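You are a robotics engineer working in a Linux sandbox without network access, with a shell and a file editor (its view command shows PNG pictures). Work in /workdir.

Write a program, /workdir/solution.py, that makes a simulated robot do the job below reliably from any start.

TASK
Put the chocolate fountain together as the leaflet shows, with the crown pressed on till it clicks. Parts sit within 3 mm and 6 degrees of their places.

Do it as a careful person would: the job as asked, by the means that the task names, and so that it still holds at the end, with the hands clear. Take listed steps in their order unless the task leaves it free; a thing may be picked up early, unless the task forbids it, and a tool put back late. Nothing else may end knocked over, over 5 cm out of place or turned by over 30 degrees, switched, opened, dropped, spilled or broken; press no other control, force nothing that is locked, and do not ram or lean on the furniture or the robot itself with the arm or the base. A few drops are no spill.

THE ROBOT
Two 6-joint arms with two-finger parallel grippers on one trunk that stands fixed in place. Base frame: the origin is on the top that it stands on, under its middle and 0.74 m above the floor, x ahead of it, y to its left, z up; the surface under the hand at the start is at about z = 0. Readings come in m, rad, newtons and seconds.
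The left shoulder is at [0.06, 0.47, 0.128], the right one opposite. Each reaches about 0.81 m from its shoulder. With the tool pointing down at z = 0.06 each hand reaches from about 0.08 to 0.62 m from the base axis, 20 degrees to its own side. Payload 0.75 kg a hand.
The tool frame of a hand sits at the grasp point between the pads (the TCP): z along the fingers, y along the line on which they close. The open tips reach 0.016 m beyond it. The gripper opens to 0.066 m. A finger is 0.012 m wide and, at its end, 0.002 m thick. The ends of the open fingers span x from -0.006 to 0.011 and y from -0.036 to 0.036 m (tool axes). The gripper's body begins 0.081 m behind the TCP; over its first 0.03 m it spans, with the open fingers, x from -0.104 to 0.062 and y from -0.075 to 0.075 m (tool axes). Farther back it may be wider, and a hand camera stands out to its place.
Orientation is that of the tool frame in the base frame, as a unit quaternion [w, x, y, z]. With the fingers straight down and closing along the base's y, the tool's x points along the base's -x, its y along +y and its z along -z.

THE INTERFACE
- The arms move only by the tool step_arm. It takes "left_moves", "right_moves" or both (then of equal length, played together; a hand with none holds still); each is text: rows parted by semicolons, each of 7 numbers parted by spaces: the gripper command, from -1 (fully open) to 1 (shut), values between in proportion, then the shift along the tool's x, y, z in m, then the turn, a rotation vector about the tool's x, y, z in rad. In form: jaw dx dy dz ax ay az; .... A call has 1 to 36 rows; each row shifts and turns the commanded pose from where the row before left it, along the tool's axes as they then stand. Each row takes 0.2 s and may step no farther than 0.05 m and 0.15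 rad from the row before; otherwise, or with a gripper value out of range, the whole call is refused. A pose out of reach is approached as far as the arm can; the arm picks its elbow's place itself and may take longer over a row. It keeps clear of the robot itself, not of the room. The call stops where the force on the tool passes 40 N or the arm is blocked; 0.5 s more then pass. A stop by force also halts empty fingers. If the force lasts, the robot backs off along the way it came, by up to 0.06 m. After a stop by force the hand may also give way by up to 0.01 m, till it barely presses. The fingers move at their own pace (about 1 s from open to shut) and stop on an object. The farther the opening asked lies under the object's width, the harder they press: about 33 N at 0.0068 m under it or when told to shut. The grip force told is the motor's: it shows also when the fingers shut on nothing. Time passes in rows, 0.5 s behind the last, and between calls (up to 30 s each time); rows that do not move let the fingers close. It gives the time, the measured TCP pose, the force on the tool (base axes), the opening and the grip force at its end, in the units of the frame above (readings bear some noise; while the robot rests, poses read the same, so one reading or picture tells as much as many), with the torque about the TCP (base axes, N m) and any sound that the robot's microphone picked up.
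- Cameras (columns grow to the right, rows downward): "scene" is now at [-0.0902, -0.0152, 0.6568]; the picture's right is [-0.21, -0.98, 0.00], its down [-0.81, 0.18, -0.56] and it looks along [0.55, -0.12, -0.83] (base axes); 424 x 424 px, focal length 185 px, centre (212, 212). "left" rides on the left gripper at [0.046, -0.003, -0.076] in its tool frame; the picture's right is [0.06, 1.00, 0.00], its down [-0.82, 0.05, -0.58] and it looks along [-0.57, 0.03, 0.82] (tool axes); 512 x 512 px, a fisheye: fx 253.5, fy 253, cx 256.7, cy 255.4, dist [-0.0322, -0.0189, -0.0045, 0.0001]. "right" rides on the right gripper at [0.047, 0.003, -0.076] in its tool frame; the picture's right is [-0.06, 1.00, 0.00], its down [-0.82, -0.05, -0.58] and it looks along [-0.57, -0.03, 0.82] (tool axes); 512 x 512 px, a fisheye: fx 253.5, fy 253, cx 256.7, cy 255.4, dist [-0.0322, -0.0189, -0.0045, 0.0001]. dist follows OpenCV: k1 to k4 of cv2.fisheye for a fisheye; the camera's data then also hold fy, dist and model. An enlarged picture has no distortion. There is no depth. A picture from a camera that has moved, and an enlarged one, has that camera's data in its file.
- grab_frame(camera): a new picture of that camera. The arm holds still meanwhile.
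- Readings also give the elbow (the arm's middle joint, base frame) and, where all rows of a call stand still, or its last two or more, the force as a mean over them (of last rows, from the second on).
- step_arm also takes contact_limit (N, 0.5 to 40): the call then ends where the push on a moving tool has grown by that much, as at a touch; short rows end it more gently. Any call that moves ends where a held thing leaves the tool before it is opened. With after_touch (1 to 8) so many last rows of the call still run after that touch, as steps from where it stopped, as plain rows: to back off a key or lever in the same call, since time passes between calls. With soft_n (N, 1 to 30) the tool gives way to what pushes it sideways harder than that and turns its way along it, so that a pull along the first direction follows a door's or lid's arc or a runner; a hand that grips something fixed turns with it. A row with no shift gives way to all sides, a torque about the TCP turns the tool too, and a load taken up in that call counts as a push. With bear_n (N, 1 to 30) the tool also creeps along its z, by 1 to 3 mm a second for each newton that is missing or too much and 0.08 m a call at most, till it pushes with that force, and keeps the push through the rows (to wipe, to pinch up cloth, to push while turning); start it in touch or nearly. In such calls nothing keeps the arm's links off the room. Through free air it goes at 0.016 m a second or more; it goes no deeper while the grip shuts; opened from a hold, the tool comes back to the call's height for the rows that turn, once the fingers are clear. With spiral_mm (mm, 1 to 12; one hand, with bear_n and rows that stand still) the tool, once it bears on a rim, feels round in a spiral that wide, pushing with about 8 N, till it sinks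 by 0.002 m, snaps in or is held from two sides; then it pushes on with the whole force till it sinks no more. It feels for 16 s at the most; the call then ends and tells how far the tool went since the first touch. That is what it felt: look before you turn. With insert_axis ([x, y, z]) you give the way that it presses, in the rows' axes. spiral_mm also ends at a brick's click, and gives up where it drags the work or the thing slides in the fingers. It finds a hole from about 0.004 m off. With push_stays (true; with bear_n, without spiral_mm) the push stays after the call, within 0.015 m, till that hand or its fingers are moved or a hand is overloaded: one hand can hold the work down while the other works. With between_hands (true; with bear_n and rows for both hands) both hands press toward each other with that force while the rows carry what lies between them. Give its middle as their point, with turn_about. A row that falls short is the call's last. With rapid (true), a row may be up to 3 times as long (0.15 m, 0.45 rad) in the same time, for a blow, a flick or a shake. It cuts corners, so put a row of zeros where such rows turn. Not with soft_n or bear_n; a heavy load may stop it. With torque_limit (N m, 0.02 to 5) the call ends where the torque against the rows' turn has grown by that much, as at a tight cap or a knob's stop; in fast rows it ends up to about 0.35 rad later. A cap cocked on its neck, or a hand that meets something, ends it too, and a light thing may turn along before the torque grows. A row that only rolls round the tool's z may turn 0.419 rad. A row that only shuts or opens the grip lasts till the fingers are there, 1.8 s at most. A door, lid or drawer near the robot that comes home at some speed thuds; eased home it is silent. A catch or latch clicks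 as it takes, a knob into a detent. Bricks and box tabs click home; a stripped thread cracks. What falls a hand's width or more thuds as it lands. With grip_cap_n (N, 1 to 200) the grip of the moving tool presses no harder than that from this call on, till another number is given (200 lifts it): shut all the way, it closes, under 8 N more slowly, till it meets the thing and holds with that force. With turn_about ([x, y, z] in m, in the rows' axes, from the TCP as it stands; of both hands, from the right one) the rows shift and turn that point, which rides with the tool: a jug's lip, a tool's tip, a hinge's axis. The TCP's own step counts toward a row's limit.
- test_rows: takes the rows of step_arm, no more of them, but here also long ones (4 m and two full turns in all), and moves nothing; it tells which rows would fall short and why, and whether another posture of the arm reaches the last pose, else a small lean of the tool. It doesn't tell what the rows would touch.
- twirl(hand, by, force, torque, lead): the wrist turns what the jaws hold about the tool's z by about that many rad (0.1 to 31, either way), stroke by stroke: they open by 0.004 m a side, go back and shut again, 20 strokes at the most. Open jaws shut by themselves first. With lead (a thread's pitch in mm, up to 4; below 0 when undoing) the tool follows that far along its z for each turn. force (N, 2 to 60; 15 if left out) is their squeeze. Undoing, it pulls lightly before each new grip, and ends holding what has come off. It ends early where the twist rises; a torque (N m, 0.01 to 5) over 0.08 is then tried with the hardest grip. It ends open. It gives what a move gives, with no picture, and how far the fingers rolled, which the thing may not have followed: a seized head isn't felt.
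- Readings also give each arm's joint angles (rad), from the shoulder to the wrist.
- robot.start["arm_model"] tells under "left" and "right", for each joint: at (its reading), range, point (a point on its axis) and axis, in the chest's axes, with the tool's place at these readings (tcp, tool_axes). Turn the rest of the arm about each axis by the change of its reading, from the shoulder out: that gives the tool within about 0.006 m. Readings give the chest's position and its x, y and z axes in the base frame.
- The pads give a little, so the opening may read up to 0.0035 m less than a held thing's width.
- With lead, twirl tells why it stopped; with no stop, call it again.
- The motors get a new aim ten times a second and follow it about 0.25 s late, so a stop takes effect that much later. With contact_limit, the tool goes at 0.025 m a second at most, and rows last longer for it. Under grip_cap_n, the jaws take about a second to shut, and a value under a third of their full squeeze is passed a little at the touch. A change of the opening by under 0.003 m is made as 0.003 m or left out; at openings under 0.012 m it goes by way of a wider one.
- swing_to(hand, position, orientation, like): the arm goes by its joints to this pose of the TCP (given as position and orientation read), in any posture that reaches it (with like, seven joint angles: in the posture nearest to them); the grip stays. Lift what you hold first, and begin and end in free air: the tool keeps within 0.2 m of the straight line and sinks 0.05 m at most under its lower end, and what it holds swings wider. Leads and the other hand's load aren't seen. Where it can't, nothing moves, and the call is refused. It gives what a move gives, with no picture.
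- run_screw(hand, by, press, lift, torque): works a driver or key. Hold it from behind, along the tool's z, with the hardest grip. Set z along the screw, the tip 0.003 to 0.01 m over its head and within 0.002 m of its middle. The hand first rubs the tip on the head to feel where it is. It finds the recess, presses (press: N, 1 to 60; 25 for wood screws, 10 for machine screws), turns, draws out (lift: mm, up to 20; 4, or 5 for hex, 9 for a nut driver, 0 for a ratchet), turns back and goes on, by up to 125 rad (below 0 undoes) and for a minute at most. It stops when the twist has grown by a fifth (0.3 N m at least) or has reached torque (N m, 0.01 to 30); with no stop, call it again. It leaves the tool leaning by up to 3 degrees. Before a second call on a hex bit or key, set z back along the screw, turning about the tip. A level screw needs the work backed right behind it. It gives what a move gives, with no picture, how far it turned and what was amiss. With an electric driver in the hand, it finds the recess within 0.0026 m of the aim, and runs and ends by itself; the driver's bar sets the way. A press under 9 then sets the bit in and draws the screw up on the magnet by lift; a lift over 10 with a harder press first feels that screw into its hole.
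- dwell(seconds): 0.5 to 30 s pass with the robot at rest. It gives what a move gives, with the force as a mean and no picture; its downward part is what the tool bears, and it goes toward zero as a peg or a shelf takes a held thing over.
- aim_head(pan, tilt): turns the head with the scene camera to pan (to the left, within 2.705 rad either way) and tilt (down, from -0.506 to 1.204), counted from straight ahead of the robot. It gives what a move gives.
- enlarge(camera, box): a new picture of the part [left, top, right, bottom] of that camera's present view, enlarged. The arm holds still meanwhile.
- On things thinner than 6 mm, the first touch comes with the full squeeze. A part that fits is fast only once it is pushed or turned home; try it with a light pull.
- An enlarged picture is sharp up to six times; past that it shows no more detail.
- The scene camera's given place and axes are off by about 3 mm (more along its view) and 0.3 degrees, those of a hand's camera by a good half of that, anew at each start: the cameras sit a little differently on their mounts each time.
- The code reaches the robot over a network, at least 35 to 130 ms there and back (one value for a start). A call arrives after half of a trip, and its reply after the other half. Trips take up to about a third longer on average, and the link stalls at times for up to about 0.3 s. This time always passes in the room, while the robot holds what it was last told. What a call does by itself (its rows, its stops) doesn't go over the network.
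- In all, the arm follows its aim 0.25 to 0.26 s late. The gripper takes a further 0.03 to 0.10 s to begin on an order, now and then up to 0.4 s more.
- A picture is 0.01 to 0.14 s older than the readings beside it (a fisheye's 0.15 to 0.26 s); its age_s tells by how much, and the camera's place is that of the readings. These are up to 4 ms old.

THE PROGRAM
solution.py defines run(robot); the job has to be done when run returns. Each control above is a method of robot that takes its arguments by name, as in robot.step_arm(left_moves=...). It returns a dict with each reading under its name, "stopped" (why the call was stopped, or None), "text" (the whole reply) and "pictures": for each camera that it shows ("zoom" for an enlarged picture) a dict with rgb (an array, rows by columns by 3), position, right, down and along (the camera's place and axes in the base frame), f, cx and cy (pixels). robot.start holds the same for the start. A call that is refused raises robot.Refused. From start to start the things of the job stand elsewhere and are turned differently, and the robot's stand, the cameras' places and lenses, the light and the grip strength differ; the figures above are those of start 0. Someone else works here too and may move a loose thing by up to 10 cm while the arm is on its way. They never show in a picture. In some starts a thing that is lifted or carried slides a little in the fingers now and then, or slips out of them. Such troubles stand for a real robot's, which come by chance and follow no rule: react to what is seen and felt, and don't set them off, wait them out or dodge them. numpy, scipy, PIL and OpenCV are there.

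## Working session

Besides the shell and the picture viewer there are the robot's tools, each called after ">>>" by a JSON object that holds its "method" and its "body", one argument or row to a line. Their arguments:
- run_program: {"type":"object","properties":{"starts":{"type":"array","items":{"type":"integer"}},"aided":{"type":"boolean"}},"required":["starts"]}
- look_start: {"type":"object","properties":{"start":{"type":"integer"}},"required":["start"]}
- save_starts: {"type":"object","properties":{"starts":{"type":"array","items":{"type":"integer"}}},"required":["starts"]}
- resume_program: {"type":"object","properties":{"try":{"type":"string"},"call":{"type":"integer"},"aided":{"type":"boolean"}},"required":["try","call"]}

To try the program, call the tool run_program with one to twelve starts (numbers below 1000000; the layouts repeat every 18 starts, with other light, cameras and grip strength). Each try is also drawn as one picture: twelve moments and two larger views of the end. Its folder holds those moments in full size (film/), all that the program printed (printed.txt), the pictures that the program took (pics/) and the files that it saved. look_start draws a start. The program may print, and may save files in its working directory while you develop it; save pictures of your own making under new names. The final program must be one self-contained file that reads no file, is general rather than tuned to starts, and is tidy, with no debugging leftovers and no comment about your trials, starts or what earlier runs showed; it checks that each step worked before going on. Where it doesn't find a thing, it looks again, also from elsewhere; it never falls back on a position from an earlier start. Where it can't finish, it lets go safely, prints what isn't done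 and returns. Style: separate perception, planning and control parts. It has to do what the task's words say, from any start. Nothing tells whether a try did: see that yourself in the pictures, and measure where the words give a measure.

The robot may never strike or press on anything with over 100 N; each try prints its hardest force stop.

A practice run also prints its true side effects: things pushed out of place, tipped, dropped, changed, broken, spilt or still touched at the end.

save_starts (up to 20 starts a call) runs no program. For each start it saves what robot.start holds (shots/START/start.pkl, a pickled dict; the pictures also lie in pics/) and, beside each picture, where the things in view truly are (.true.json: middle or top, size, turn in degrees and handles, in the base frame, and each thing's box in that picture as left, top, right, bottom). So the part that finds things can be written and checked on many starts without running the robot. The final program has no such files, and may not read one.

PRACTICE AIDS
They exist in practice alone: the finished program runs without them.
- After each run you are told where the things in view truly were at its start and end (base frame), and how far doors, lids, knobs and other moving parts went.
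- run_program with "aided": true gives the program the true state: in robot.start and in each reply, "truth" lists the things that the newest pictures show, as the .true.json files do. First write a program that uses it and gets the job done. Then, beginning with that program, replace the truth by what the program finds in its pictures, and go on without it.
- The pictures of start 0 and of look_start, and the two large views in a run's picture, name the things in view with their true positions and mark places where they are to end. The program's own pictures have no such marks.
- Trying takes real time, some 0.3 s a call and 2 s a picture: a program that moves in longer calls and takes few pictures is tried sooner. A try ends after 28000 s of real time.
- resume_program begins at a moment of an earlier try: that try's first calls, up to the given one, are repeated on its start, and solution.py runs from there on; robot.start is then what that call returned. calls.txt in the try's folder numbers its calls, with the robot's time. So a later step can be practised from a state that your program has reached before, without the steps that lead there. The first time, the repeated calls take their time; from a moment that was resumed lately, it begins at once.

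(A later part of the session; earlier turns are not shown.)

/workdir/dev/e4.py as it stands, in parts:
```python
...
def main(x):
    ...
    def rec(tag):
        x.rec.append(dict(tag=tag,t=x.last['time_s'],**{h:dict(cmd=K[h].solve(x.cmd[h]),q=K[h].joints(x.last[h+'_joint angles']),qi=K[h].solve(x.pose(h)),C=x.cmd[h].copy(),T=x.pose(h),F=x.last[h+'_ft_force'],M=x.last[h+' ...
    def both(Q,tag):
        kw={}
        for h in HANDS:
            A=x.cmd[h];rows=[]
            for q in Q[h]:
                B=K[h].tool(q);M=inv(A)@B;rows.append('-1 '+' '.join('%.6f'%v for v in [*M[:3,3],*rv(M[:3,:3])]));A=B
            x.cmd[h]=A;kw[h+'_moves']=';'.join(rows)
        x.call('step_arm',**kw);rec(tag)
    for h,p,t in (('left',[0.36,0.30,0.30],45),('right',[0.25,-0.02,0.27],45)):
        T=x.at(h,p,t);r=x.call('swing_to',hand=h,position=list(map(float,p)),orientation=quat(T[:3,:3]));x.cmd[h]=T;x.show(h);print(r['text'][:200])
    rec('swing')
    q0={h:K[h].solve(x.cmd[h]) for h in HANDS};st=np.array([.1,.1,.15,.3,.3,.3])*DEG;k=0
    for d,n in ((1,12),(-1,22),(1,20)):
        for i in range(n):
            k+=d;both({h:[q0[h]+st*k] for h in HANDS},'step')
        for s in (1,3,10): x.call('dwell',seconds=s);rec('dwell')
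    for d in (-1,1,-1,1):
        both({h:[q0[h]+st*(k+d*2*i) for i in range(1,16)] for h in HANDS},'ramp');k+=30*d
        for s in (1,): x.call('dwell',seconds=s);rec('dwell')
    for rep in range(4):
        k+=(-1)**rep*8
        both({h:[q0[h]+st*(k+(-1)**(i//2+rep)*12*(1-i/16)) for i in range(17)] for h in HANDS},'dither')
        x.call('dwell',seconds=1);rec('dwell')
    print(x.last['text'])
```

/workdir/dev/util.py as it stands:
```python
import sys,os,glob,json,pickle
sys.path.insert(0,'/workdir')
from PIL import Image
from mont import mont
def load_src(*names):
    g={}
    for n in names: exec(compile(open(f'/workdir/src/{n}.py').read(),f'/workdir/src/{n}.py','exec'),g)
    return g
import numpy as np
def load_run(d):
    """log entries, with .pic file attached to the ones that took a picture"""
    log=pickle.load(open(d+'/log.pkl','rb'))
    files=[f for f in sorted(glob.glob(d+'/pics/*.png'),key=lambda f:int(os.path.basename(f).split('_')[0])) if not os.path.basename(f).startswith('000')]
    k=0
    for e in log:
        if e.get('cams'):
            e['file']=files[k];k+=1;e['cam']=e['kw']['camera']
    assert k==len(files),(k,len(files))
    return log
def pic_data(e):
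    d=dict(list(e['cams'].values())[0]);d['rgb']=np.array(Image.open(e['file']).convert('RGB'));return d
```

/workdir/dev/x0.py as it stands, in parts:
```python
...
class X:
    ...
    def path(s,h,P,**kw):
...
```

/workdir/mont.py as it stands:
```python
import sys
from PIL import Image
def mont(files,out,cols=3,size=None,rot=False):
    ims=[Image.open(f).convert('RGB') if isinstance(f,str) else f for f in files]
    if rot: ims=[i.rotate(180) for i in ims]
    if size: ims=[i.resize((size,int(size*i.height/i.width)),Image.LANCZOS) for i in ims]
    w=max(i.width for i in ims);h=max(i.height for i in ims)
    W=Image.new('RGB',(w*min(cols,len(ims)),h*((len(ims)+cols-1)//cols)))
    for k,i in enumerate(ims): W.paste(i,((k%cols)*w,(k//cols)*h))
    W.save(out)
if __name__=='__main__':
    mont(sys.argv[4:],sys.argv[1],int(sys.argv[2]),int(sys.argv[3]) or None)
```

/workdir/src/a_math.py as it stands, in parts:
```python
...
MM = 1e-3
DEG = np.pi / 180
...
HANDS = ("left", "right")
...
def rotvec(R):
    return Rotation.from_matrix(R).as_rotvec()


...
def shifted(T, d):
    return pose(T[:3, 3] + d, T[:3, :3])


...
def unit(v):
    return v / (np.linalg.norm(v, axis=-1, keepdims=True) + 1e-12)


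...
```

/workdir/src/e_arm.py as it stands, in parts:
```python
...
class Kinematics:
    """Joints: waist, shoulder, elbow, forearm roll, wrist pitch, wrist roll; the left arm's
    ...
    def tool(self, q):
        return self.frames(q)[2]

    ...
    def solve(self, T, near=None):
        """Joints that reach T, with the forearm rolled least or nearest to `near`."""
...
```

```bash
cd /workdir; cat > dev/t4.py <<'EOF'
import pickle,numpy as np,sys
sys.path.insert(0,'dev')
from util import *
globals().update(load_src('a_math','e_arm'))
np.set_printoptions(precision=2,suppress=True,linewidth=200,floatmode='fixed',sign=' ')
R=pickle.load(open(sys.argv[1]+'/rec.pkl','rb'));h=sys.argv[2]
st=pickle.load(open('shots/%s/start.pkl'%sys.argv[1].split('start')[1],'rb'));K=Kinematics(h,st)
q0=R[0][h]['cmd']
for r in R:
    d=r[h];F=K.tool(d['q']);print('%-6s'%(r['tag']),np.degrees(d['cmd']-q0)[[0]],np.degrees(d['q']-q0),'lag',np.degrees(d['cmd']-d['q']),'read-FK',(d['T'][:3,3]-F[:3,3])*1e3,np.degrees(rotvec(d['T'][:3,:3]@F[:3,:3].T)))
EOF
python dev/t4.py runs/007_start0 right | head -72
```

```text
swing  [ 0.00] [-0.30  1.67 -0.14  0.17  0.88  0.11] lag [ 0.30 -1.67  0.14 -0.17 -0.88 -0.11] read-FK [-0.54 -0.60  0.63] [ 0.10 -0.00 -0.07]
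step   [ 0.10] [-0.19  1.67  0.14  0.17  0.59  0.29] lag [ 0.29 -1.57  0.01  0.13 -0.29  0.01] read-FK [-0.08 -0.76  0.93] [ 0.12  0.06 -0.09]
step   [ 0.20] [-0.02  1.55  0.54  0.17  0.70  0.80] lag [ 0.22 -1.35 -0.24  0.43 -0.10 -0.20] read-FK [-0.44 -0.19 -0.25] [-0.00  0.01 -0.08]
step   [ 0.30] [-0.02  1.55  0.66  0.80  0.88  0.80] lag [ 0.32 -1.25 -0.21  0.10  0.02  0.10] read-FK [-0.46 -0.43  0.01] [-0.02  0.04 -0.01]
step   [ 0.40] [-0.02  1.55  0.83  1.09  1.28  0.92] lag [ 0.42 -1.15 -0.23  0.11 -0.08  0.28] read-FK [-0.70 -0.04  0.02] [ 0.01  0.11  0.03]
step   [ 0.50] [ 0.10  1.55  0.94  1.32  1.68  1.32] lag [ 0.40 -1.05 -0.19  0.18 -0.18  0.18] read-FK [-0.33 -0.52 -0.01] [-0.02  0.08 -0.06]
step   [ 0.60] [ 0.27  1.55  1.06  1.60  1.96  1.72] lag [ 0.33 -0.95 -0.16  0.20 -0.16  0.08] read-FK [-0.21 -0.21  0.68] [ 0.14  0.03 -0.13]
step   [ 0.70] [ 0.27  1.55  1.23  2.41  1.96  1.78] lag [ 0.43 -0.85 -0.18 -0.31  0.14  0.32] read-FK [-0.62 -0.44  0.20] [ 0.04 -0.03  0.04]
step   [ 0.80] [ 0.67  1.55  1.34  1.89  2.36  2.52] lag [ 0.13 -0.75 -0.14  0.51  0.04 -0.12] read-FK [-0.14 -0.60  0.39] [ 0.08 -0.02 -0.09]
step   [ 0.90] [ 0.67  1.55  1.34  2.29  2.77  2.69] lag [ 0.23 -0.65  0.01  0.41 -0.07  0.01] read-FK [-0.20 -0.88 -0.25] [-0.09  0.04 -0.14]
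step   [ 1.00] [ 0.79  1.55  1.75  2.41  2.99  3.09] lag [ 0.21 -0.55 -0.25  0.59  0.01 -0.09] read-FK [-0.40 -0.54  0.41] [ 0.04  0.03 -0.09]
step   [ 1.10] [ 1.02  1.55  1.86  3.21  3.28  3.38] lag [ 0.08 -0.45 -0.21  0.09  0.02 -0.08] read-FK [ 0.07 -0.71  0.38] [-0.02  0.04  0.00]
step   [ 1.20] [ 1.02  1.55  2.38  3.61  3.40  3.61] lag [ 0.18 -0.35 -0.58 -0.01  0.20 -0.01] read-FK [-0.03 -0.56  0.45] [-0.01  0.02 -0.04]
dwell  [ 1.20] [ 1.02  1.55  2.38  3.61  3.40  3.61] lag [ 0.18 -0.35 -0.58 -0.01  0.20 -0.01] read-FK [-0.33 -0.66  0.05] [-0.01  0.02 -0.04]
dwell  [ 1.20] [ 1.02  1.55  2.43  3.61  3.40  3.61] lag [ 0.18 -0.35 -0.63 -0.01  0.20 -0.01] read-FK [-0.16 -0.58 -0.43] [-0.01  0.09 -0.01]
dwell  [ 1.20] [ 1.07  1.67  2.66  3.61  3.40  3.61] lag [ 0.13 -0.47 -0.86 -0.01  0.20 -0.01] read-FK [-0.29 -0.40  1.10] [ 0.13 -0.02  0.02]
step   [ 1.10] [ 1.07  1.67  2.66  3.78  3.40  2.98] lag [ 0.03 -0.57 -1.01 -0.48 -0.10  0.32] read-FK [-0.30 -0.26  1.07] [ 0.15  0.06 -0.07]
step   [ 1.00] [ 1.07  1.67  2.55  3.21  3.11  2.92] lag [-0.07 -0.67 -1.05 -0.21 -0.11  0.08] read-FK [-0.18 -0.42  0.21] [ 0.05 -0.06 -0.10]
step   [ 0.90] [ 1.07  1.67  2.38  2.81  2.99  2.92] lag [-0.17 -0.77 -1.03 -0.11 -0.29 -0.22] read-FK [-0.24 -0.59  0.76] [ 0.04  0.00 -0.04]
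step   [ 0.80] [ 1.07  1.67  2.03  2.29  2.71  2.92] lag [-0.27 -0.87 -0.83  0.11 -0.31 -0.52] read-FK [-0.06 -0.52  0.57] [ 0.06 -0.01 -0.06]
step   [ 0.70] [ 1.02  1.67  1.75  2.18  2.36  2.01] lag [-0.32 -0.97 -0.70 -0.08 -0.26  0.09] read-FK [-0.50 -0.49  0.41] [ 0.02  0.00  0.04]
step   [ 0.60] [ 1.02  1.67  1.63  1.49  1.91  2.12] lag [-0.42 -1.07 -0.73  0.31 -0.11 -0.32] read-FK [-0.27 -0.26  0.89] [ 0.14 -0.06 -0.04]
step   [ 0.50] [ 0.79  1.67  1.34  1.89  2.08  1.38] lag [-0.29 -1.17 -0.59 -0.39 -0.58  0.12] read-FK [ 0.05 -0.56  0.72] [ 0.16  0.03 -0.11]
step   [ 0.40] [ 0.67  1.67  1.34  1.60  1.79  0.97] lag [-0.27 -1.27 -0.74 -0.40 -0.59  0.23] read-FK [-0.19 -0.15  1.00] [ 0.21  0.06 -0.00]
step   [ 0.30] [ 0.61  1.67  1.06  1.20  1.56  0.57] lag [-0.31 -1.37 -0.61 -0.30 -0.66  0.33] read-FK [ 0.28 -0.62  0.76] [ 0.15  0.07 -0.13]
step   [ 0.20] [ 0.61  1.67  1.06  0.29  0.88  0.92] lag [-0.41 -1.47 -0.76  0.31 -0.28 -0.32] read-FK [ 0.17 -0.86  0.71] [ 0.12  0.06 -0.10]
step   [ 0.10] [ 0.61  1.55  0.83  0.17  0.88  0.69] lag [-0.51 -1.45 -0.68  0.13 -0.58 -0.39] read-FK [ 0.24 -0.91 -0.78] [-0.09  0.09 -0.06]
step   [ 0.00] [ 0.27  1.55  0.77  0.17  0.59  0.11] lag [-0.27 -1.55 -0.77 -0.17 -0.59 -0.11] read-FK [-0.62 -0.35 -0.08] [ 0.10  0.15  0.06]
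step   [-0.10] [ 0.21  1.55  0.66 -0.17  0.30 -0.29] lag [-0.31 -1.65 -0.81 -0.13 -0.60 -0.01] read-FK [ 0.07 -0.37  0.48] [ 0.08 -0.10 -0.03]
step   [-0.20] [-0.02  1.38  0.37 -0.11  0.07 -0.92] lag [-0.18 -1.58 -0.67 -0.49 -0.67  0.32] read-FK [-0.14 -0.56  0.39] [ 0.01 -0.00 -0.07]
step   [-0.30] [-0.02  1.15  0.37 -0.57 -0.33 -1.20] lag [-0.28 -1.45 -0.82 -0.33 -0.57  0.30] read-FK [ 0.20 -0.62  0.46] [ 0.03 -0.02 -0.10]
step   [-0.40] [-0.02  1.15  0.26 -1.09 -0.50 -1.20] lag [-0.38 -1.55 -0.86 -0.11 -0.70  0.00] read-FK [ 0.22 -0.57  0.45] [ 0.21 -0.07 -0.03]
step   [-0.50] [-0.30  1.15 -0.14 -1.38 -0.73 -1.72] lag [-0.20 -1.65 -0.61 -0.12 -0.77  0.22] read-FK [-0.72 -0.55  0.70] [ 0.10  0.12  0.06]
step   [-0.60] [-0.30  0.98 -0.14 -1.49 -1.13 -2.01] lag [-0.30 -1.58 -0.76 -0.31 -0.67  0.21] read-FK [-0.16 -0.60  0.63] [ 0.03  0.06 -0.00]
step   [-0.70] [-0.30  0.98 -0.43 -2.01 -1.30 -2.01] lag [-0.40 -1.68 -0.62 -0.09 -0.80 -0.09] read-FK [ 0.30 -0.78  0.55] [ 0.13  0.06 -0.10]
step   [-0.80] [-0.42  0.98 -0.66 -2.29 -1.53 -2.52] lag [-0.38 -1.78 -0.54 -0.11 -0.87  0.12] read-FK [-0.45 -0.63  0.58] [ 0.09  0.06 -0.06]
step   [-0.90] [-0.53  0.75 -0.66 -2.58 -2.33 -2.58] lag [-0.37 -1.65 -0.69 -0.12 -0.37 -0.12] read-FK [-0.69 -0.55  0.23] [-0.07 -0.02  0.07]
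step   [-1.00] [-0.70  0.58 -0.72 -2.81 -2.51 -3.21] lag [-0.30 -1.58 -0.78 -0.19 -0.49  0.21] read-FK [-0.14 -0.25  0.42] [ 0.04 -0.03 -0.07]
dwell  [-1.00] [-0.70  0.58 -0.72 -2.81 -2.51 -3.21] lag [-0.30 -1.58 -0.78 -0.19 -0.49  0.21] read-FK [-0.04 -0.45  1.22] [ 0.14 -0.01  0.03]
dwell  [-1.00] [-0.70  0.46 -0.83 -2.81 -2.51 -3.21] lag [-0.30 -1.46 -0.67 -0.19 -0.49  0.21] read-FK [ 0.06 -0.55  0.23] [ 0.10 -0.07 -0.10]
dwell  [-1.00] [-0.82  0.35 -1.06 -2.92 -2.62 -3.21] lag [-0.18 -1.35 -0.44 -0.08 -0.38  0.21] read-FK [-0.49 -0.66 -0.17] [-0.01  0.09 -0.02]
step   [-0.90] [-0.82  0.35 -1.06 -2.92 -2.51 -2.58] lag [-0.08 -1.25 -0.29  0.22 -0.19 -0.12] read-FK [-0.30 -0.51  0.13] [-0.03 -0.04  0.03]
step   [-0.80] [-0.82  0.35 -1.06 -2.41 -2.10 -2.81] lag [ 0.02 -1.15 -0.14  0.01 -0.30  0.41] read-FK [-0.43 -0.69  0.42] [ 0.11 -0.01  0.03]
step   [-0.70] [-0.82  0.35 -1.06 -2.41 -1.59 -2.01] lag [ 0.12 -1.05  0.01  0.31 -0.51 -0.09] read-FK [-0.19 -0.75  0.15] [ 0.09  0.03 -0.08]
step   [-0.60] [-0.82  0.35 -0.95 -2.18 -1.42 -1.72] lag [ 0.22 -0.95  0.05  0.38 -0.38 -0.08] read-FK [-0.25 -0.50  0.70] [ 0.11 -0.04 -0.05]
step   [-0.50] [-0.70  0.23 -0.55 -2.01 -1.42 -1.32] lag [ 0.20 -0.73 -0.20  0.51 -0.08 -0.18] read-FK [-0.25 -0.40 -0.65] [ 0.03  0.12  0.04]
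step   [-0.40] [-0.59  0.23 -0.43 -1.38 -0.73 -0.97] lag [ 0.19 -0.63 -0.17  0.18 -0.47 -0.23] read-FK [ 0.59 -0.45  0.21] [-0.01 -0.13 -0.17]
step   [-0.30] [-0.53  0.35 -0.03 -0.69 -0.79 -1.09] lag [ 0.23 -0.65 -0.42 -0.21 -0.11  0.19] read-FK [-0.05 -0.44  1.08] [ 0.23 -0.01  0.00]
step   [-0.20] [-0.53  0.35 -0.03 -0.92 -0.61 -0.69] lag [ 0.33 -0.55 -0.27  0.32  0.01  0.09] read-FK [-0.66 -0.54  0.50] [ 0.12 -0.06  0.01]
step   [-0.10] [-0.30  0.35  0.08 -0.52 -0.33 -0.29] lag [ 0.20 -0.45 -0.23  0.22  0.03 -0.01] read-FK [-0.22 -0.63  0.40] [-0.04  0.08 -0.07]
step   [ 0.00] [-0.30  0.46  0.14  0.11 -0.10 -0.17] lag [ 0.30 -0.46 -0.14 -0.11  0.10  0.17] read-FK [-0.11 -0.59  0.69] [ 0.11 -0.08 -0.04]
step   [ 0.10] [-0.30  0.58  0.26  0.17  0.59  0.11] lag [ 0.40 -0.48 -0.11  0.13 -0.29  0.19] read-FK [-0.48 -0.70  1.21] [ 0.02  0.00  0.02]
step   [ 0.20] [-0.13  0.63  0.37  0.17  0.70  0.57] lag [ 0.33 -0.43 -0.07  0.43 -0.10  0.03] read-FK [-0.64 -0.21  0.84] [ 0.10  0.04 -0.01]
step   [ 0.30] [ 0.10  0.75  0.43  0.52  1.22  1.09] lag [ 0.20 -0.45  0.02  0.38 -0.32 -0.19] read-FK [-0.12 -0.86 -0.13] [-0.00 -0.08  0.01]
step   [ 0.40] [ 0.10  0.75  0.77  1.32  1.28  0.69] lag [ 0.30 -0.35 -0.17 -0.12 -0.08  0.51] read-FK [ 0.29 -0.60  0.18] [ 0.09  0.05 -0.12]
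step   [ 0.50] [ 0.10  0.98  0.83  1.49  1.68  1.09] lag [ 0.40 -0.48 -0.08  0.01 -0.18  0.41] read-FK [-0.33 -0.91  0.17] [ 0.05  0.01 -0.03]
step   [ 0.60] [ 0.27  0.98  1.17  1.60  1.91  1.49] lag [ 0.33 -0.38 -0.27  0.20 -0.11  0.31] read-FK [-0.07 -0.42  0.78] [ 0.15  0.04 -0.13]
step   [ 0.70] [ 0.38  0.98  1.63  1.72  1.91  2.01] lag [ 0.32 -0.28 -0.58  0.38  0.19  0.09] read-FK [-0.47 -0.34  0.50] [ 0.08  0.01  0.01]
step   [ 0.80] [ 0.50  1.03  1.63  2.29  2.71  2.41] lag [ 0.30 -0.23 -0.43  0.11 -0.31 -0.01] read-FK [ 0.14 -0.38 -0.27] [-0.01  0.02 -0.02]
step   [ 0.90] [ 0.61  1.15  1.63  2.52  2.88  2.58] lag [ 0.29 -0.25 -0.28  0.18 -0.18  0.12] read-FK [ 0.25 -1.14  0.05] [ 0.03  0.01 -0.09]
step   [ 1.00] [ 0.79  1.15  1.86  2.52  2.88  3.09] lag [ 0.21 -0.15 -0.36  0.48  0.12 -0.09] read-FK [-0.03 -0.36  0.34] [ 0.07  0.06 -0.06]
dwell  [ 1.00] [ 0.79  1.15  1.86  2.52  2.88  3.09] lag [ 0.21 -0.15 -0.36  0.48  0.12 -0.09] read-FK [-0.43 -0.56 -0.16] [ 0.07  0.06 -0.06]
dwell  [ 1.00] [ 0.90  1.26  1.98  2.52  2.88  3.21] lag [ 0.10 -0.26 -0.48  0.48  0.12 -0.21] read-FK [ 0.22 -0.66  0.65] [ 0.03  0.06 -0.12]
dwell  [ 1.00] [ 0.90  1.38  2.15  2.52  2.88  3.21] lag [ 0.10 -0.38 -0.65  0.48  0.12 -0.21] read-FK [-0.65 -0.53  1.07] [ 0.11 -0.03 -0.04]
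ramp   [-2.00] [-1.51 -0.57 -2.04 -6.42 -5.31 -5.79] lag [-0.49 -1.43 -0.96  0.42 -0.69 -0.21] read-FK [-0.03 -0.40 -0.15] [ 0.10  0.12  0.02]
dwell  [-2.00] [-1.51 -0.57 -2.15 -6.42 -5.31 -5.79] lag [-0.49 -1.43 -0.85  0.42 -0.69 -0.21] read-FK [ 0.07 -0.72  0.13] [ 0.08 -0.03 -0.15]
ramp   [ 1.00] [ 0.79  1.44  1.57  2.58  3.11  2.69] lag [ 0.21 -0.44 -0.07  0.42 -0.11  0.31] read-FK [-0.01 -0.64  0.71] [ 0.13  0.09 -0.05]
dwell  [ 1.00] [ 0.79  1.44  1.57  2.69  3.17  2.69] lag [ 0.21 -0.44 -0.07  0.31 -0.17  0.31] read-FK [-0.19 -0.61  0.33] [-0.01 -0.00 -0.04]
ramp   [-2.00] [-1.79 -0.57 -2.26 -5.21 -5.31 -6.47] lag [-0.21 -1.43 -0.74 -0.79 -0.69  0.47] read-FK [-0.07 -0.67 -0.64] [-0.12  0.09 -0.00]
dwell  [-2.00] [-1.79 -0.57 -2.26 -5.21 -5.31 -6.47] lag [-0.21 -1.43 -0.74 -0.79 -0.69  0.47] read-FK [-0.17 -0.67  0.16] [-0.03 -0.04  0.04]
ramp   [ 1.00] [ 0.38  1.55  1.63  3.50  2.99  2.29] lag [ 0.62 -0.55 -0.13 -0.50  0.01  0.71] read-FK [-0.51 -0.29  0.73] [ 0.06 -0.01  0.07]
dwell  [ 1.00] [ 0.50  1.55  1.75  3.32  2.99  2.52] lag [ 0.50 -0.55 -0.25 -0.32  0.01  0.48] read-FK [ 0.04 -0.43  0.60] [ 0.09 -0.04 -0.06]
```

```bash
cd /workdir; python - <<'EOF'
s=open('dev/e4.py').read()
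s=s[:s.index("    q0={h")]
s=s.replace("def both(Q,tag):\n        kw={}","def both(Q,tag,**kw):")
s+='''    q0={h:K[h].solve(x.cmd[h]) for h in HANDS};st=np.array([.1,.1,.15,.3,.3,.3])*DEG
    def seq(ks,tag,**kw): both({h:[q0[h]+st*k for k in ks] for h in HANDS},tag,**kw)
    for i in range(8): seq([0],'zero')
    for i in range(8): seq([0.02*(i%2==0)],'tiny')
    for i in range(8): seq([0.2*(i%2==0)],'small')
    for i in range(8): seq([1,0],'back')
    for i in range(8): seq([1,0,0,0,0],'back0')
    for i in range(8): seq([-3,-6,-9,-9,-6,-3,0],'far')
    for i in range(8): seq([-3,-6,-9,-9,-6,-3,0,0,0,0],'far0')
    for i in range(8): seq([-3,-6,-9,-9,-6,-3,0],'lim',contact_limit=30)
    for rep in range(8): seq([(-1)**(i//2)*9*(1-i/16) for i in range(17)],'dither')
    print(x.last['text'][:300])
'''
open('dev/e5.py','w').write(s)
EOF
cat src/a_math.py src/e_arm.py dev/x0.py dev/e5.py > solution.py
```

```text
(no output)
```

>>> {"method": "run_program", "body": {
  "starts": [0]
}}

```text
start 0: the program crashed; ended at 104 s after 67 calls; force stops 0; side effects: none; picture: runs/008_start0/film.png
truly, at the start (base frame, m): fountain base middle [0.235, -0.082, 0.052], turned -52.0 degrees; basin middle [0.34, 0.171, 0.018], turned 90.0 degrees; auger middle [0.499, -0.214, 0.098], turned -74.0 degrees; tower middle [0.518, -0.354, 0.083], turned 179.0 degrees; large tier middle [0.178, -0.314, 0.018], turned 174.0 degrees; middle tier middle [0.236, -0.524, 0.018], turned 119.0 degrees; small tier middle [0.472, -0.013, 0.018], turned 168.0 degrees; auger guide middle [0.33, 0.347, 0.017], turned -110.0 degrees; crown middle [0.222, 0.36, 0.011], turned -11.0 degrees; drying peg middle [0.499, -0.214, 0.015], turned -74.0 degrees; leaflet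 middle [0.656, 0.099, 0.133], turned -90.0 degrees
truly, at the end (base frame, m): fountain base middle [0.235, -0.082, 0.052], turned -52.0 degrees; basin middle [0.34, 0.171, 0.018], turned 90.0 degrees; auger middle [0.499, -0.214, 0.098], turned -74.0 degrees; tower middle [0.518, -0.354, 0.083], turned 179.0 degrees; large tier middle [0.178, -0.314, 0.018], turned 174.0 degrees; middle tier middle [0.236, -0.524, 0.018], turned 119.0 degrees; small tier middle [0.472, -0.013, 0.018], turned 168.0 degrees; auger guide middle [0.33, 0.347, 0.017], turned -110.0 degrees; crown middle [0.222, 0.36, 0.011], turned -11.0 degrees; leaflet middle [0.656, 0.099, 0.133], turned -90.0 degrees; drying peg middle [0.499, -0.214, 0.015], turned -74.0 degrees
1  left p [0.3598 0.2972 0.2931] err [-0.2 -2.8 -6.9] [0.4 1.3 0.1] F [3.7, -4.9, 3.2] gap 0.066 0.0 q [0.524, -0.499, 0.0, 2.012, -0.003, 0.867, 0.012]
time_s: 2.3
left_position: [0.3598, 0.2972, 0.2931]
left_orientation: [0.359, 0.235, 0.898, -0.097]
left_ft_force: [3.7, -4.9, 3.2]
left_torque: [-0.07, 0.15, 0.02]
left_finger_gap: 0.066
left_grip_fo
2  right p [ 0.2523 -0.0195  0.2554] err [  2.3   0.5 -14.6] [-2.   1.2 -0.5] F [3.3, 8.4, 2.4] gap 0.066 0.1 q [1.166, -0.012, 0.0, 1.672, 0.003, 0.738, 0.002]
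time_s: 4.1
left_position: [0.3598, 0.2975, 0.2928]
left_orientation: [0.36, 0.236, 0.898, -0.096]
left_ft_force: [4.2, -4.1, 3.3]
left_torque: [-0.1, 0.14, 0.04]
left_finger_gap: 0.066
left_grip_forc
Traceback (most recent call last):
  File "solution.py", line 249, in run
    try: main(x)
         ~~~~^^^
  File "solution.py", line 278, in main
    for rep in range(8): seq([(-1)**(i//2)*9*(1-i/16) for i in range(17)],'dither')
                         ~~~^^^^^^^^^^^^^^^^^^^^^^^^^^^^^^^^^^^^^^^^^^^^^^^^^^^^^^^
  File "solution.py", line 269, in seq
    def seq(ks,tag,**kw): both({h:[q0[h]+st*k for k in ks] for h in HANDS},tag,**kw)
                          ~~~~^^^^^^^^^^^^^^^^^^^^^^^^^^^^^^^^^^^^^^^^^^^^^^^^^^^^^^
  File "solution.py", line 264, in both
    x.call('step_arm',**kw);rec(tag)
    ~~~~~~^^^^^^^^^^^^^^^^^
  File "solution.py", line 190, in call
    r=getattr(s.r,name)(**kw);s.n+=1
Refused: row 3 steps farther than a row can; nothing moved
```

```bash
cd /workdir; sed -i "s/,'read-FK'.*/,'err',(d['T'][:3,3]-d['C'][:3,3])*1e3,np.degrees(rotvec(d['T'][:3,:3]@d['C'][:3,:3].T)),d['F'])/; s/np.degrees(d\['q'\]-q0),//" dev/t4.py; python dev/t4.py runs/008_start0 right
```

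```text
swing  [ 0.00] lag [ 0.30 -1.67  0.14 -0.17 -0.88 -0.11] err [  2.30   0.50 -14.60] [-2.00  1.17 -0.46] [3.3, 8.4, 2.4]
zero   [ 0.00] lag [ 0.30 -1.67 -0.08 -0.17 -0.42  0.11] err [  2.30   0.90 -15.10] [-1.85  1.04 -0.25] [2.7, 8.5, 2.2]
zero   [ 0.00] lag [ 0.30 -1.55 -0.14 -0.17 -0.42  0.11] err [  2.20   0.80 -15.10] [-1.85  1.04 -0.25] [3.8, 8.8, 3.0]
zero   [ 0.00] lag [ 0.30 -1.55 -0.14 -0.29 -0.42  0.11] err [  2.20   0.80 -15.10] [-1.85  1.04 -0.25] [3.0, 7.3, 3.3]
zero   [ 0.00] lag [ 0.30 -1.55 -0.14 -0.29 -0.42  0.11] err [  2.10   0.70 -15.10] [-1.85  1.04 -0.25] [2.2, 6.7, 2.5]
zero   [ 0.00] lag [ 0.19 -1.55 -0.14 -0.29 -0.42  0.11] err [  2.00   0.60 -15.10] [-1.85  1.04 -0.25] [3.3, 7.2, 2.7]
zero   [ 0.00] lag [ 0.19 -1.55 -0.14 -0.29 -0.42  0.11] err [  2.00   0.60 -15.10] [-1.85  1.04 -0.25] [2.0, 6.9, 2.2]
zero   [ 0.00] lag [ 0.19 -1.55 -0.26 -0.29 -0.42  0.11] err [  1.90   0.60 -15.10] [-1.85  1.04 -0.25] [3.2, 7.3, 2.0]
zero   [ 0.00] lag [ 0.19 -1.55 -0.26 -0.29 -0.42  0.11] err [  1.80   0.50 -15.10] [-1.85  1.04 -0.25] [2.7, 6.6, 1.8]
tiny   [ 0.00] lag [ 0.19 -1.55 -0.25 -0.28 -0.41  0.12] err [  1.84   0.50 -15.05] [-1.84  1.03 -0.24] [2.5, 6.9, 1.7]
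tiny   [ 0.00] lag [ 0.19 -1.44 -0.26 -0.29 -0.42  0.11] err [  1.70   0.30 -15.20] [-1.85  1.04 -0.25] [2.4, 6.9, 1.6]
tiny   [ 0.00] lag [ 0.19 -1.43 -0.25 -0.28 -0.41  0.12] err [  1.74   0.30 -15.15] [-1.84  1.03 -0.24] [2.0, 6.6, 1.9]
tiny   [ 0.00] lag [ 0.19 -1.44 -0.26 -0.29 -0.42  0.11] err [  1.60   0.20 -15.10] [-1.70  1.01 -0.23] [2.4, 6.3, 1.8]
tiny   [ 0.00] lag [ 0.19 -1.43 -0.25 -0.28 -0.30  0.12] err [  1.64   0.20 -15.05] [-1.69  1.00 -0.23] [4.1, 7.4, 2.9]
tiny   [ 0.00] lag [ 0.19 -1.44 -0.37 -0.29 -0.30  0.11] err [  1.50   0.10 -15.10] [-1.70  1.01 -0.23] [3.1, 7.5, 1.9]
tiny   [ 0.00] lag [ 0.19 -1.43 -0.37 -0.28 -0.30  0.18] err [  1.34   0.20 -15.05] [-1.69  1.00 -0.23] [1.3, 4.7, 1.1]
tiny   [ 0.00] lag [ 0.19 -1.44 -0.37 -0.29 -0.30  0.17] err [  1.30   0.10 -15.10] [-1.70  1.01 -0.23] [2.2, 5.8, 0.7]
small  [ 0.02] lag [ 0.21 -1.42 -0.34 -0.23 -0.24  0.23] err [  1.66   0.15 -14.45] [-1.64  0.88 -0.21] [2.1, 4.4, 0.1]
small  [ 0.00] lag [ 0.19 -1.38 -0.37 -0.29 -0.30  0.17] err [  1.30   0.10 -15.00] [-1.70  1.01 -0.23] [1.2, 4.1, 0.5]
small  [ 0.02] lag [ 0.21 -1.36 -0.34 -0.23 -0.24  0.23] err [  1.66   0.05 -14.35] [-1.65  0.82 -0.06] [3.0, 3.6, 0.5]
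small  [ 0.00] lag [ 0.19 -1.38 -0.37 -0.29 -0.30  0.17] err [  1.20  -0.00 -14.90] [-1.71  0.95 -0.09] [0.8, 5.0, 0.9]
small  [ 0.02] lag [ 0.21 -1.36 -0.34 -0.23 -0.24  0.23] err [  1.56   0.05 -14.35] [-1.65  0.82 -0.06] [1.0, 3.9, 0.0]
small  [ 0.00] lag [ 0.19 -1.38 -0.37 -0.29 -0.30  0.17] err [  1.20  -0.00 -14.80] [-1.71  0.95 -0.09] [1.3, 3.1, 0.2]
small  [ 0.02] lag [ 0.21 -1.36 -0.34 -0.23 -0.24  0.23] err [  1.56  -0.05 -14.25] [-1.65  0.82 -0.06] [1.7, 4.0, 0.9]
small  [ 0.00] lag [ 0.19 -1.38 -0.37 -0.29 -0.30  0.17] err [  0.90   0.30 -14.70] [-1.71  0.95 -0.09] [1.6, 3.7, -0.3]
back   [ 0.00] lag [ 0.19 -1.38 -0.37  0.00 -0.30  0.11] err [  1.40   0.10 -14.60] [-1.83  0.75 -0.18] [3.3, 4.6, -0.4]
back   [ 0.00] lag [ 0.19 -1.38 -0.37 -0.29 -0.47  0.29] err [  0.50  -0.20 -15.10] [-1.95  1.05  0.01] [1.0, 5.1, -0.7]
back   [ 0.00] lag [ 0.19 -1.26 -0.43  0.00 -0.47  0.17] err [  1.50  -0.60 -15.10] [-1.99  0.64 -0.04] [2.3, 4.7, 1.5]
back   [ 0.00] lag [ 0.19 -1.26 -0.43 -0.29 -0.30 -0.00] err [  0.80   0.10 -15.00] [-1.70  1.01 -0.23] [1.1, 3.4, -0.2]
back   [ 0.00] lag [ 0.19 -1.26 -0.43 -0.29 -0.30 -0.00] err [  0.70  -0.00 -15.00] [-1.67  1.16 -0.17] [0.4, 2.7, -2.5]
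back   [ 0.00] lag [ 0.19 -1.26 -0.43 -0.29 -0.30 -0.00] err [  0.70  -0.00 -14.90] [-1.67  1.16 -0.17] [0.2, 2.7, -1.1]
back   [ 0.00] lag [ 0.19 -1.26 -0.43 -0.29 -0.42 -0.00] err [  0.60  -0.10 -14.90] [-1.82  1.19 -0.19] [-0.8, -1.1, -2.3]
back   [ 0.00] lag [ 0.19 -1.26 -0.43 -0.29 -0.42 -0.00] err [  0.70  -0.10 -14.80] [-1.67  1.16 -0.17] [-1.0, 2.3, -2.5]
back0  [ 0.00] lag [ 0.19 -1.26 -0.43 -0.29 -0.42 -0.00] err [  0.60  -0.20 -14.70] [-1.67  1.16 -0.17] [0.2, 2.4, -1.1]
back0  [ 0.00] lag [ 0.19 -1.26 -0.43 -0.29 -0.19 -0.00] err [  0.80  -0.00 -14.20] [-1.70  1.01 -0.23] [-0.1, 0.6, -2.1]
back0  [ 0.00] lag [ 0.19 -1.26 -0.43 -0.29 -0.30 -0.00] err [  0.80  -0.10 -14.10] [-1.70  1.01 -0.23] [-0.2, -1.5, -2.8]
back0  [ 0.00] lag [ 0.13 -1.15 -0.43 -0.29 -0.30 -0.00] err [  0.80  -0.10 -14.00] [-1.70  1.01 -0.23] [0.7, 0.3, -2.6]
back0  [ 0.00] lag [ 0.13 -1.15 -0.43 -0.11 -0.47  0.17] err [  1.00  -0.60 -14.50] [-1.92  0.81 -0.07] [0.7, 2.7, -0.4]
back0  [ 0.00] lag [ 0.13 -1.15 -0.43 -0.40 -0.19  0.11] err [  0.60   0.30 -13.80] [-1.50  1.09 -0.10] [0.1, 0.3, 0.3]
back0  [ 0.00] lag [ 0.13 -1.15 -0.43 -0.17 -0.19  0.11] err [  1.10  -0.10 -13.90] [-1.68  0.72 -0.17] [2.1, 1.5, -1.3]
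back0  [ 0.00] lag [ 0.13 -1.15 -0.43  0.11 -0.47 -0.00] err [  1.30  -1.00 -14.40] [-1.98  0.78 -0.20] [-0.4, -1.9, -4.0]
far    [ 0.00] lag [ 0.30 -0.86  0.26  0.40 -0.42 -0.11] err [ 3.60 -0.10 -5.50] [-0.97  0.07 -0.48] [2.5, 2.7, 2.1]
far    [ 0.00] lag [ 0.19 -0.75  0.26  0.57 -0.30 -0.17] err [ 3.10  0.10 -5.20] [-0.92 -0.08 -0.35] [2.1, -0.4, 1.6]
far    [ 0.00] lag [ 0.30 -0.75 -0.14  0.29 -0.02 -0.11] err [ 3.20 -0.10 -7.10] [-0.75  0.21 -0.49] [0.4, 0.6, 1.1]
far    [ 0.00] lag [ 0.30 -0.75 -0.08  0.40 -0.19 -0.00] err [ 3.70 -1.00 -7.20] [-0.98  0.01 -0.33] [2.3, 2.4, 2.1]
far    [ 0.00] lag [ 0.30 -0.75 -0.08  0.00 -0.07  0.52] err [ 3.10 -0.60 -7.10] [-1.03  0.05  0.05] [1.8, 1.7, 3.2]
far    [ 0.00] lag [ 0.42 -0.75  0.14  0.00 -0.19  0.40] err [ 3.20 -0.50 -5.30] [-0.73  0.12 -0.07] [0.9, -0.7, 2.1]
far    [ 0.00] lag [ 0.30 -0.75  0.55  0.11 -0.59  0.29] err [ 3.10  0.20 -3.80] [-0.80  0.13 -0.26] [0.3, 0.0, 3.1]
far    [ 0.00] lag [ 0.53 -0.75 -0.37 -0.29  0.21  0.52] err [ 3.40 -0.90 -8.00] [-0.77  0.27 -0.20] [2.1, 3.4, 2.8]
far0   [ 0.00] lag [ 0.30 -0.75  0.26  0.17 -0.30  0.11] err [ 3.00 -0.30 -5.00] [-0.77  0.15 -0.35] [1.0, 0.1, 2.4]
far0   [ 0.00] lag [ 0.42 -0.75 -0.26  0.17 -0.30  0.29] err [ 2.90 -1.80 -8.40] [-1.16  0.20 -0.25] [0.1, -0.1, 0.8]
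far0   [ 0.00] lag [ 0.53 -0.75  0.03 -0.17 -0.02  0.40] err [ 4.50 -0.50 -5.50] [-0.60  0.08 -0.27] [0.9, 1.0, 2.5]
far0   [ 0.00] lag [ 0.30 -0.63  0.14  0.11 -0.59  0.29] err [ 2.70 -0.80 -5.60] [-1.05  0.22 -0.16] [0.3, 2.3, 2.4]
far0   [ 0.00] lag [ 0.53 -0.75  0.43 -0.11 -0.59  0.57] err [ 4.40 -0.50 -4.30] [-0.90  0.19 -0.14] [0.0, 0.1, 3.4]
far0   [ 0.00] lag [ 0.30 -0.75  0.26  0.11 -0.47  0.17] err [ 3.00 -0.70 -5.80] [-1.03  0.28 -0.30] [1.8, 1.0, 2.3]
far0   [ 0.00] lag [ 0.30 -0.75  0.14  0.11 -0.42  0.11] err [ 2.70 -0.50 -6.20] [-1.03  0.28 -0.30] [2.1, 0.6, 2.1]
far0   [ 0.00] lag [ 0.42 -0.75  0.14 -0.11 -0.47  0.29] err [ 3.10 -0.80 -6.40] [-1.04  0.40 -0.15] [0.5, -1.5, 0.9]
lim    [ 0.00] lag [ 0.42 -0.75  0.03  0.17 -0.07  0.17] err [ 4.30 -0.70 -6.20] [-0.74  0.04 -0.28] [1.1, 2.9, 2.2]
lim    [ 0.00] lag [ 0.30 -0.75  0.32  0.11 -0.47 -0.00] err [ 3.10 -0.60 -5.20] [-0.89  0.25 -0.29] [2.5, 1.7, 0.8]
lim    [ 0.00] lag [ 0.42 -0.75  0.03  0.11 -0.30  0.40] err [ 3.70 -0.80 -5.90] [-1.00  0.07 -0.03] [1.3, 2.6, 2.5]
lim    [ 0.00] lag [ 0.42 -0.63  0.14 -0.40 -0.07  0.80] err [ 2.60  0.30 -4.30] [-0.65  0.12  0.11] [1.4, 1.2, 1.8]
lim    [ 0.00] lag [ 0.42 -0.63  0.14  0.17 -0.02  0.11] err [ 4.40 -0.30 -4.40] [-0.57 -0.15 -0.36] [1.2, 0.6, 3.1]
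lim    [ 0.00] lag [ 0.30 -0.75  0.55  0.11 -0.42  0.29] err [ 3.20  0.50 -3.30] [-0.67  0.04 -0.10] [0.9, 0.5, 3.3]
lim    [ 0.00] lag [ 0.42 -0.75  0.55  0.00 -0.47  0.52] err [ 4.00  0.30 -3.00] [-0.72  0.00 -0.22] [0.8, 1.2, 3.5]
lim    [ 0.00] lag [ 0.19 -0.75  0.26  0.29 -0.30 -0.17] err [ 3.20  0.10 -4.60] [-0.71  0.06 -0.37] [0.1, -0.5, 1.8]
```

```bash
cd /workdir; python - <<'EOF'
s=open('dev/e4.py').read()
s=s[:s.index("    q0={h")]
s=s.replace("def both(Q,tag):\n        kw={}","def both(Q,tag,**kw):").replace("B=K[h].tool(q);","B=q;")
s+='''    T0={h:x.cmd[h].copy() for h in HANDS};u={h:unit(T0[h][:3,1]+[0,0,1]) for h in HANDS}
    def seq(ks,tag,**kw): both({h:[shifted(T0[h],u[h]*k*MM) for k in ks] for h in HANDS},tag,**kw)
    for s in (0.3,0.48,0.7,0.95,1.4,1.9,3):
        n=min(36,int(17.3/s))
        for i in range(5):
            seq([s*k for k in range(1,n+1)],'u%.2f'%s);seq([s*k for k in range(n-1,-1,-1)],'d%.2f'%s)
    print(x.last['text'][:300])
'''
open('dev/e6.py','w').write(s)
EOF
cat src/a_math.py src/e_arm.py dev/x0.py dev/e6.py > solution.py
```

```text
(no output)
```

>>> {"method": "run_program", "body": {
  "starts": [0]
}}

```text
start 0: the program ran to its end; ended at 323 s after 72 calls; force stops 0; side effects: none; picture: runs/009_start0/film.png
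truly, at the start (base frame, m): fountain base middle [0.235, -0.082, 0.052], turned -52.0 degrees; basin middle [0.34, 0.171, 0.018], turned 90.0 degrees; auger middle [0.499, -0.214, 0.098], turned -74.0 degrees; tower middle [0.518, -0.354, 0.083], turned 179.0 degrees; large tier middle [0.178, -0.314, 0.018], turned 174.0 degrees; middle tier middle [0.236, -0.524, 0.018], turned 119.0 degrees; small tier middle [0.472, -0.013, 0.018], turned 168.0 degrees; auger guide middle [0.33, 0.347, 0.017], turned -110.0 degrees; crown middle [0.222, 0.36, 0.011], turned -11.0 degrees; drying peg middle [0.499, -0.214, 0.015], turned -74.0 degrees; leaflet middle [0.656, 0.099, 0.133], turned -90.0 degrees
truly, at the end (base frame, m): fountain base middle [0.235, -0.082, 0.052], turned -52.0 degrees; basin middle [0.34, 0.171, 0.018], turned 90.0 degrees; auger middle [0.499, -0.214, 0.098], turned -74.0 degrees; tower middle [0.518, -0.354, 0.083], turned 179.0 degrees; large tier middle [0.178, -0.314, 0.018], turned 174.0 degrees; middle tier middle [0.236, -0.524, 0.018], turned 119.0 degrees; small tier middle [0.472, -0.013, 0.018], turned 168.0 degrees; auger guide middle [0.33, 0.347, 0.017], turned -110.0 degrees; crown middle [0.222, 0.36, 0.011], turned -11.0 degrees; leaflet middle [0.656, 0.099, 0.133], turned -90.0 degrees; drying peg middle [0.499, -0.214, 0.015], turned -74.0 degrees
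1  left p [0.3598 0.2972 0.2931] err [-0.2 -2.8 -6.9] [0.4 1.3 0.1] F [3.7, -4.9, 3.2] gap 0.066 0.0 q [0.524, -0.499, 0.0, 2.012, -0.003, 0.867, 0.012]
time_s: 2.3
left_position: [0.3598, 0.2972, 0.2931]
left_orientation: [0.359, 0.235, 0.898, -0.097]
left_ft_force: [3.7, -4.9, 3.2]
left_torque: [-0.07, 0.15, 0.02]
left_finger_gap: 0.066
left_grip_fo
2  right p [ 0.2523 -0.0195  0.2554] err [  2.3   0.5 -14.6] [-2.   1.2 -0.5] F [3.3, 8.4, 2.4] gap 0.066 0.1 q [1.166, -0.012, 0.0, 1.672, 0.003, 0.738, 0.002]
time_s: 4.1
left_position: [0.3598, 0.2975, 0.2928]
left_orientation: [0.36, 0.236, 0.898, -0.096]
left_ft_force: [4.2, -4.1, 3.3]
left_torque: [-0.1, 0.14, 0.04]
left_finger_gap: 0.066
left_grip_forc
time_s: 323.4
left_position: [0.3613, 0.3013, 0.2948]
left_orientation: [0.363, 0.235, 0.897, -0.093]
left_ft_force: [4.1, 0.7, 4.2]
left_torque: [0.1, 0.13, -0.07]
left_finger_gap: 0.066
left_grip_force: 0.0
left_joint angles: [0.511, -0.504, 0.0, 2.012, -0.002, 0.867, -0.002]
left_elbow: [-0.021,
```

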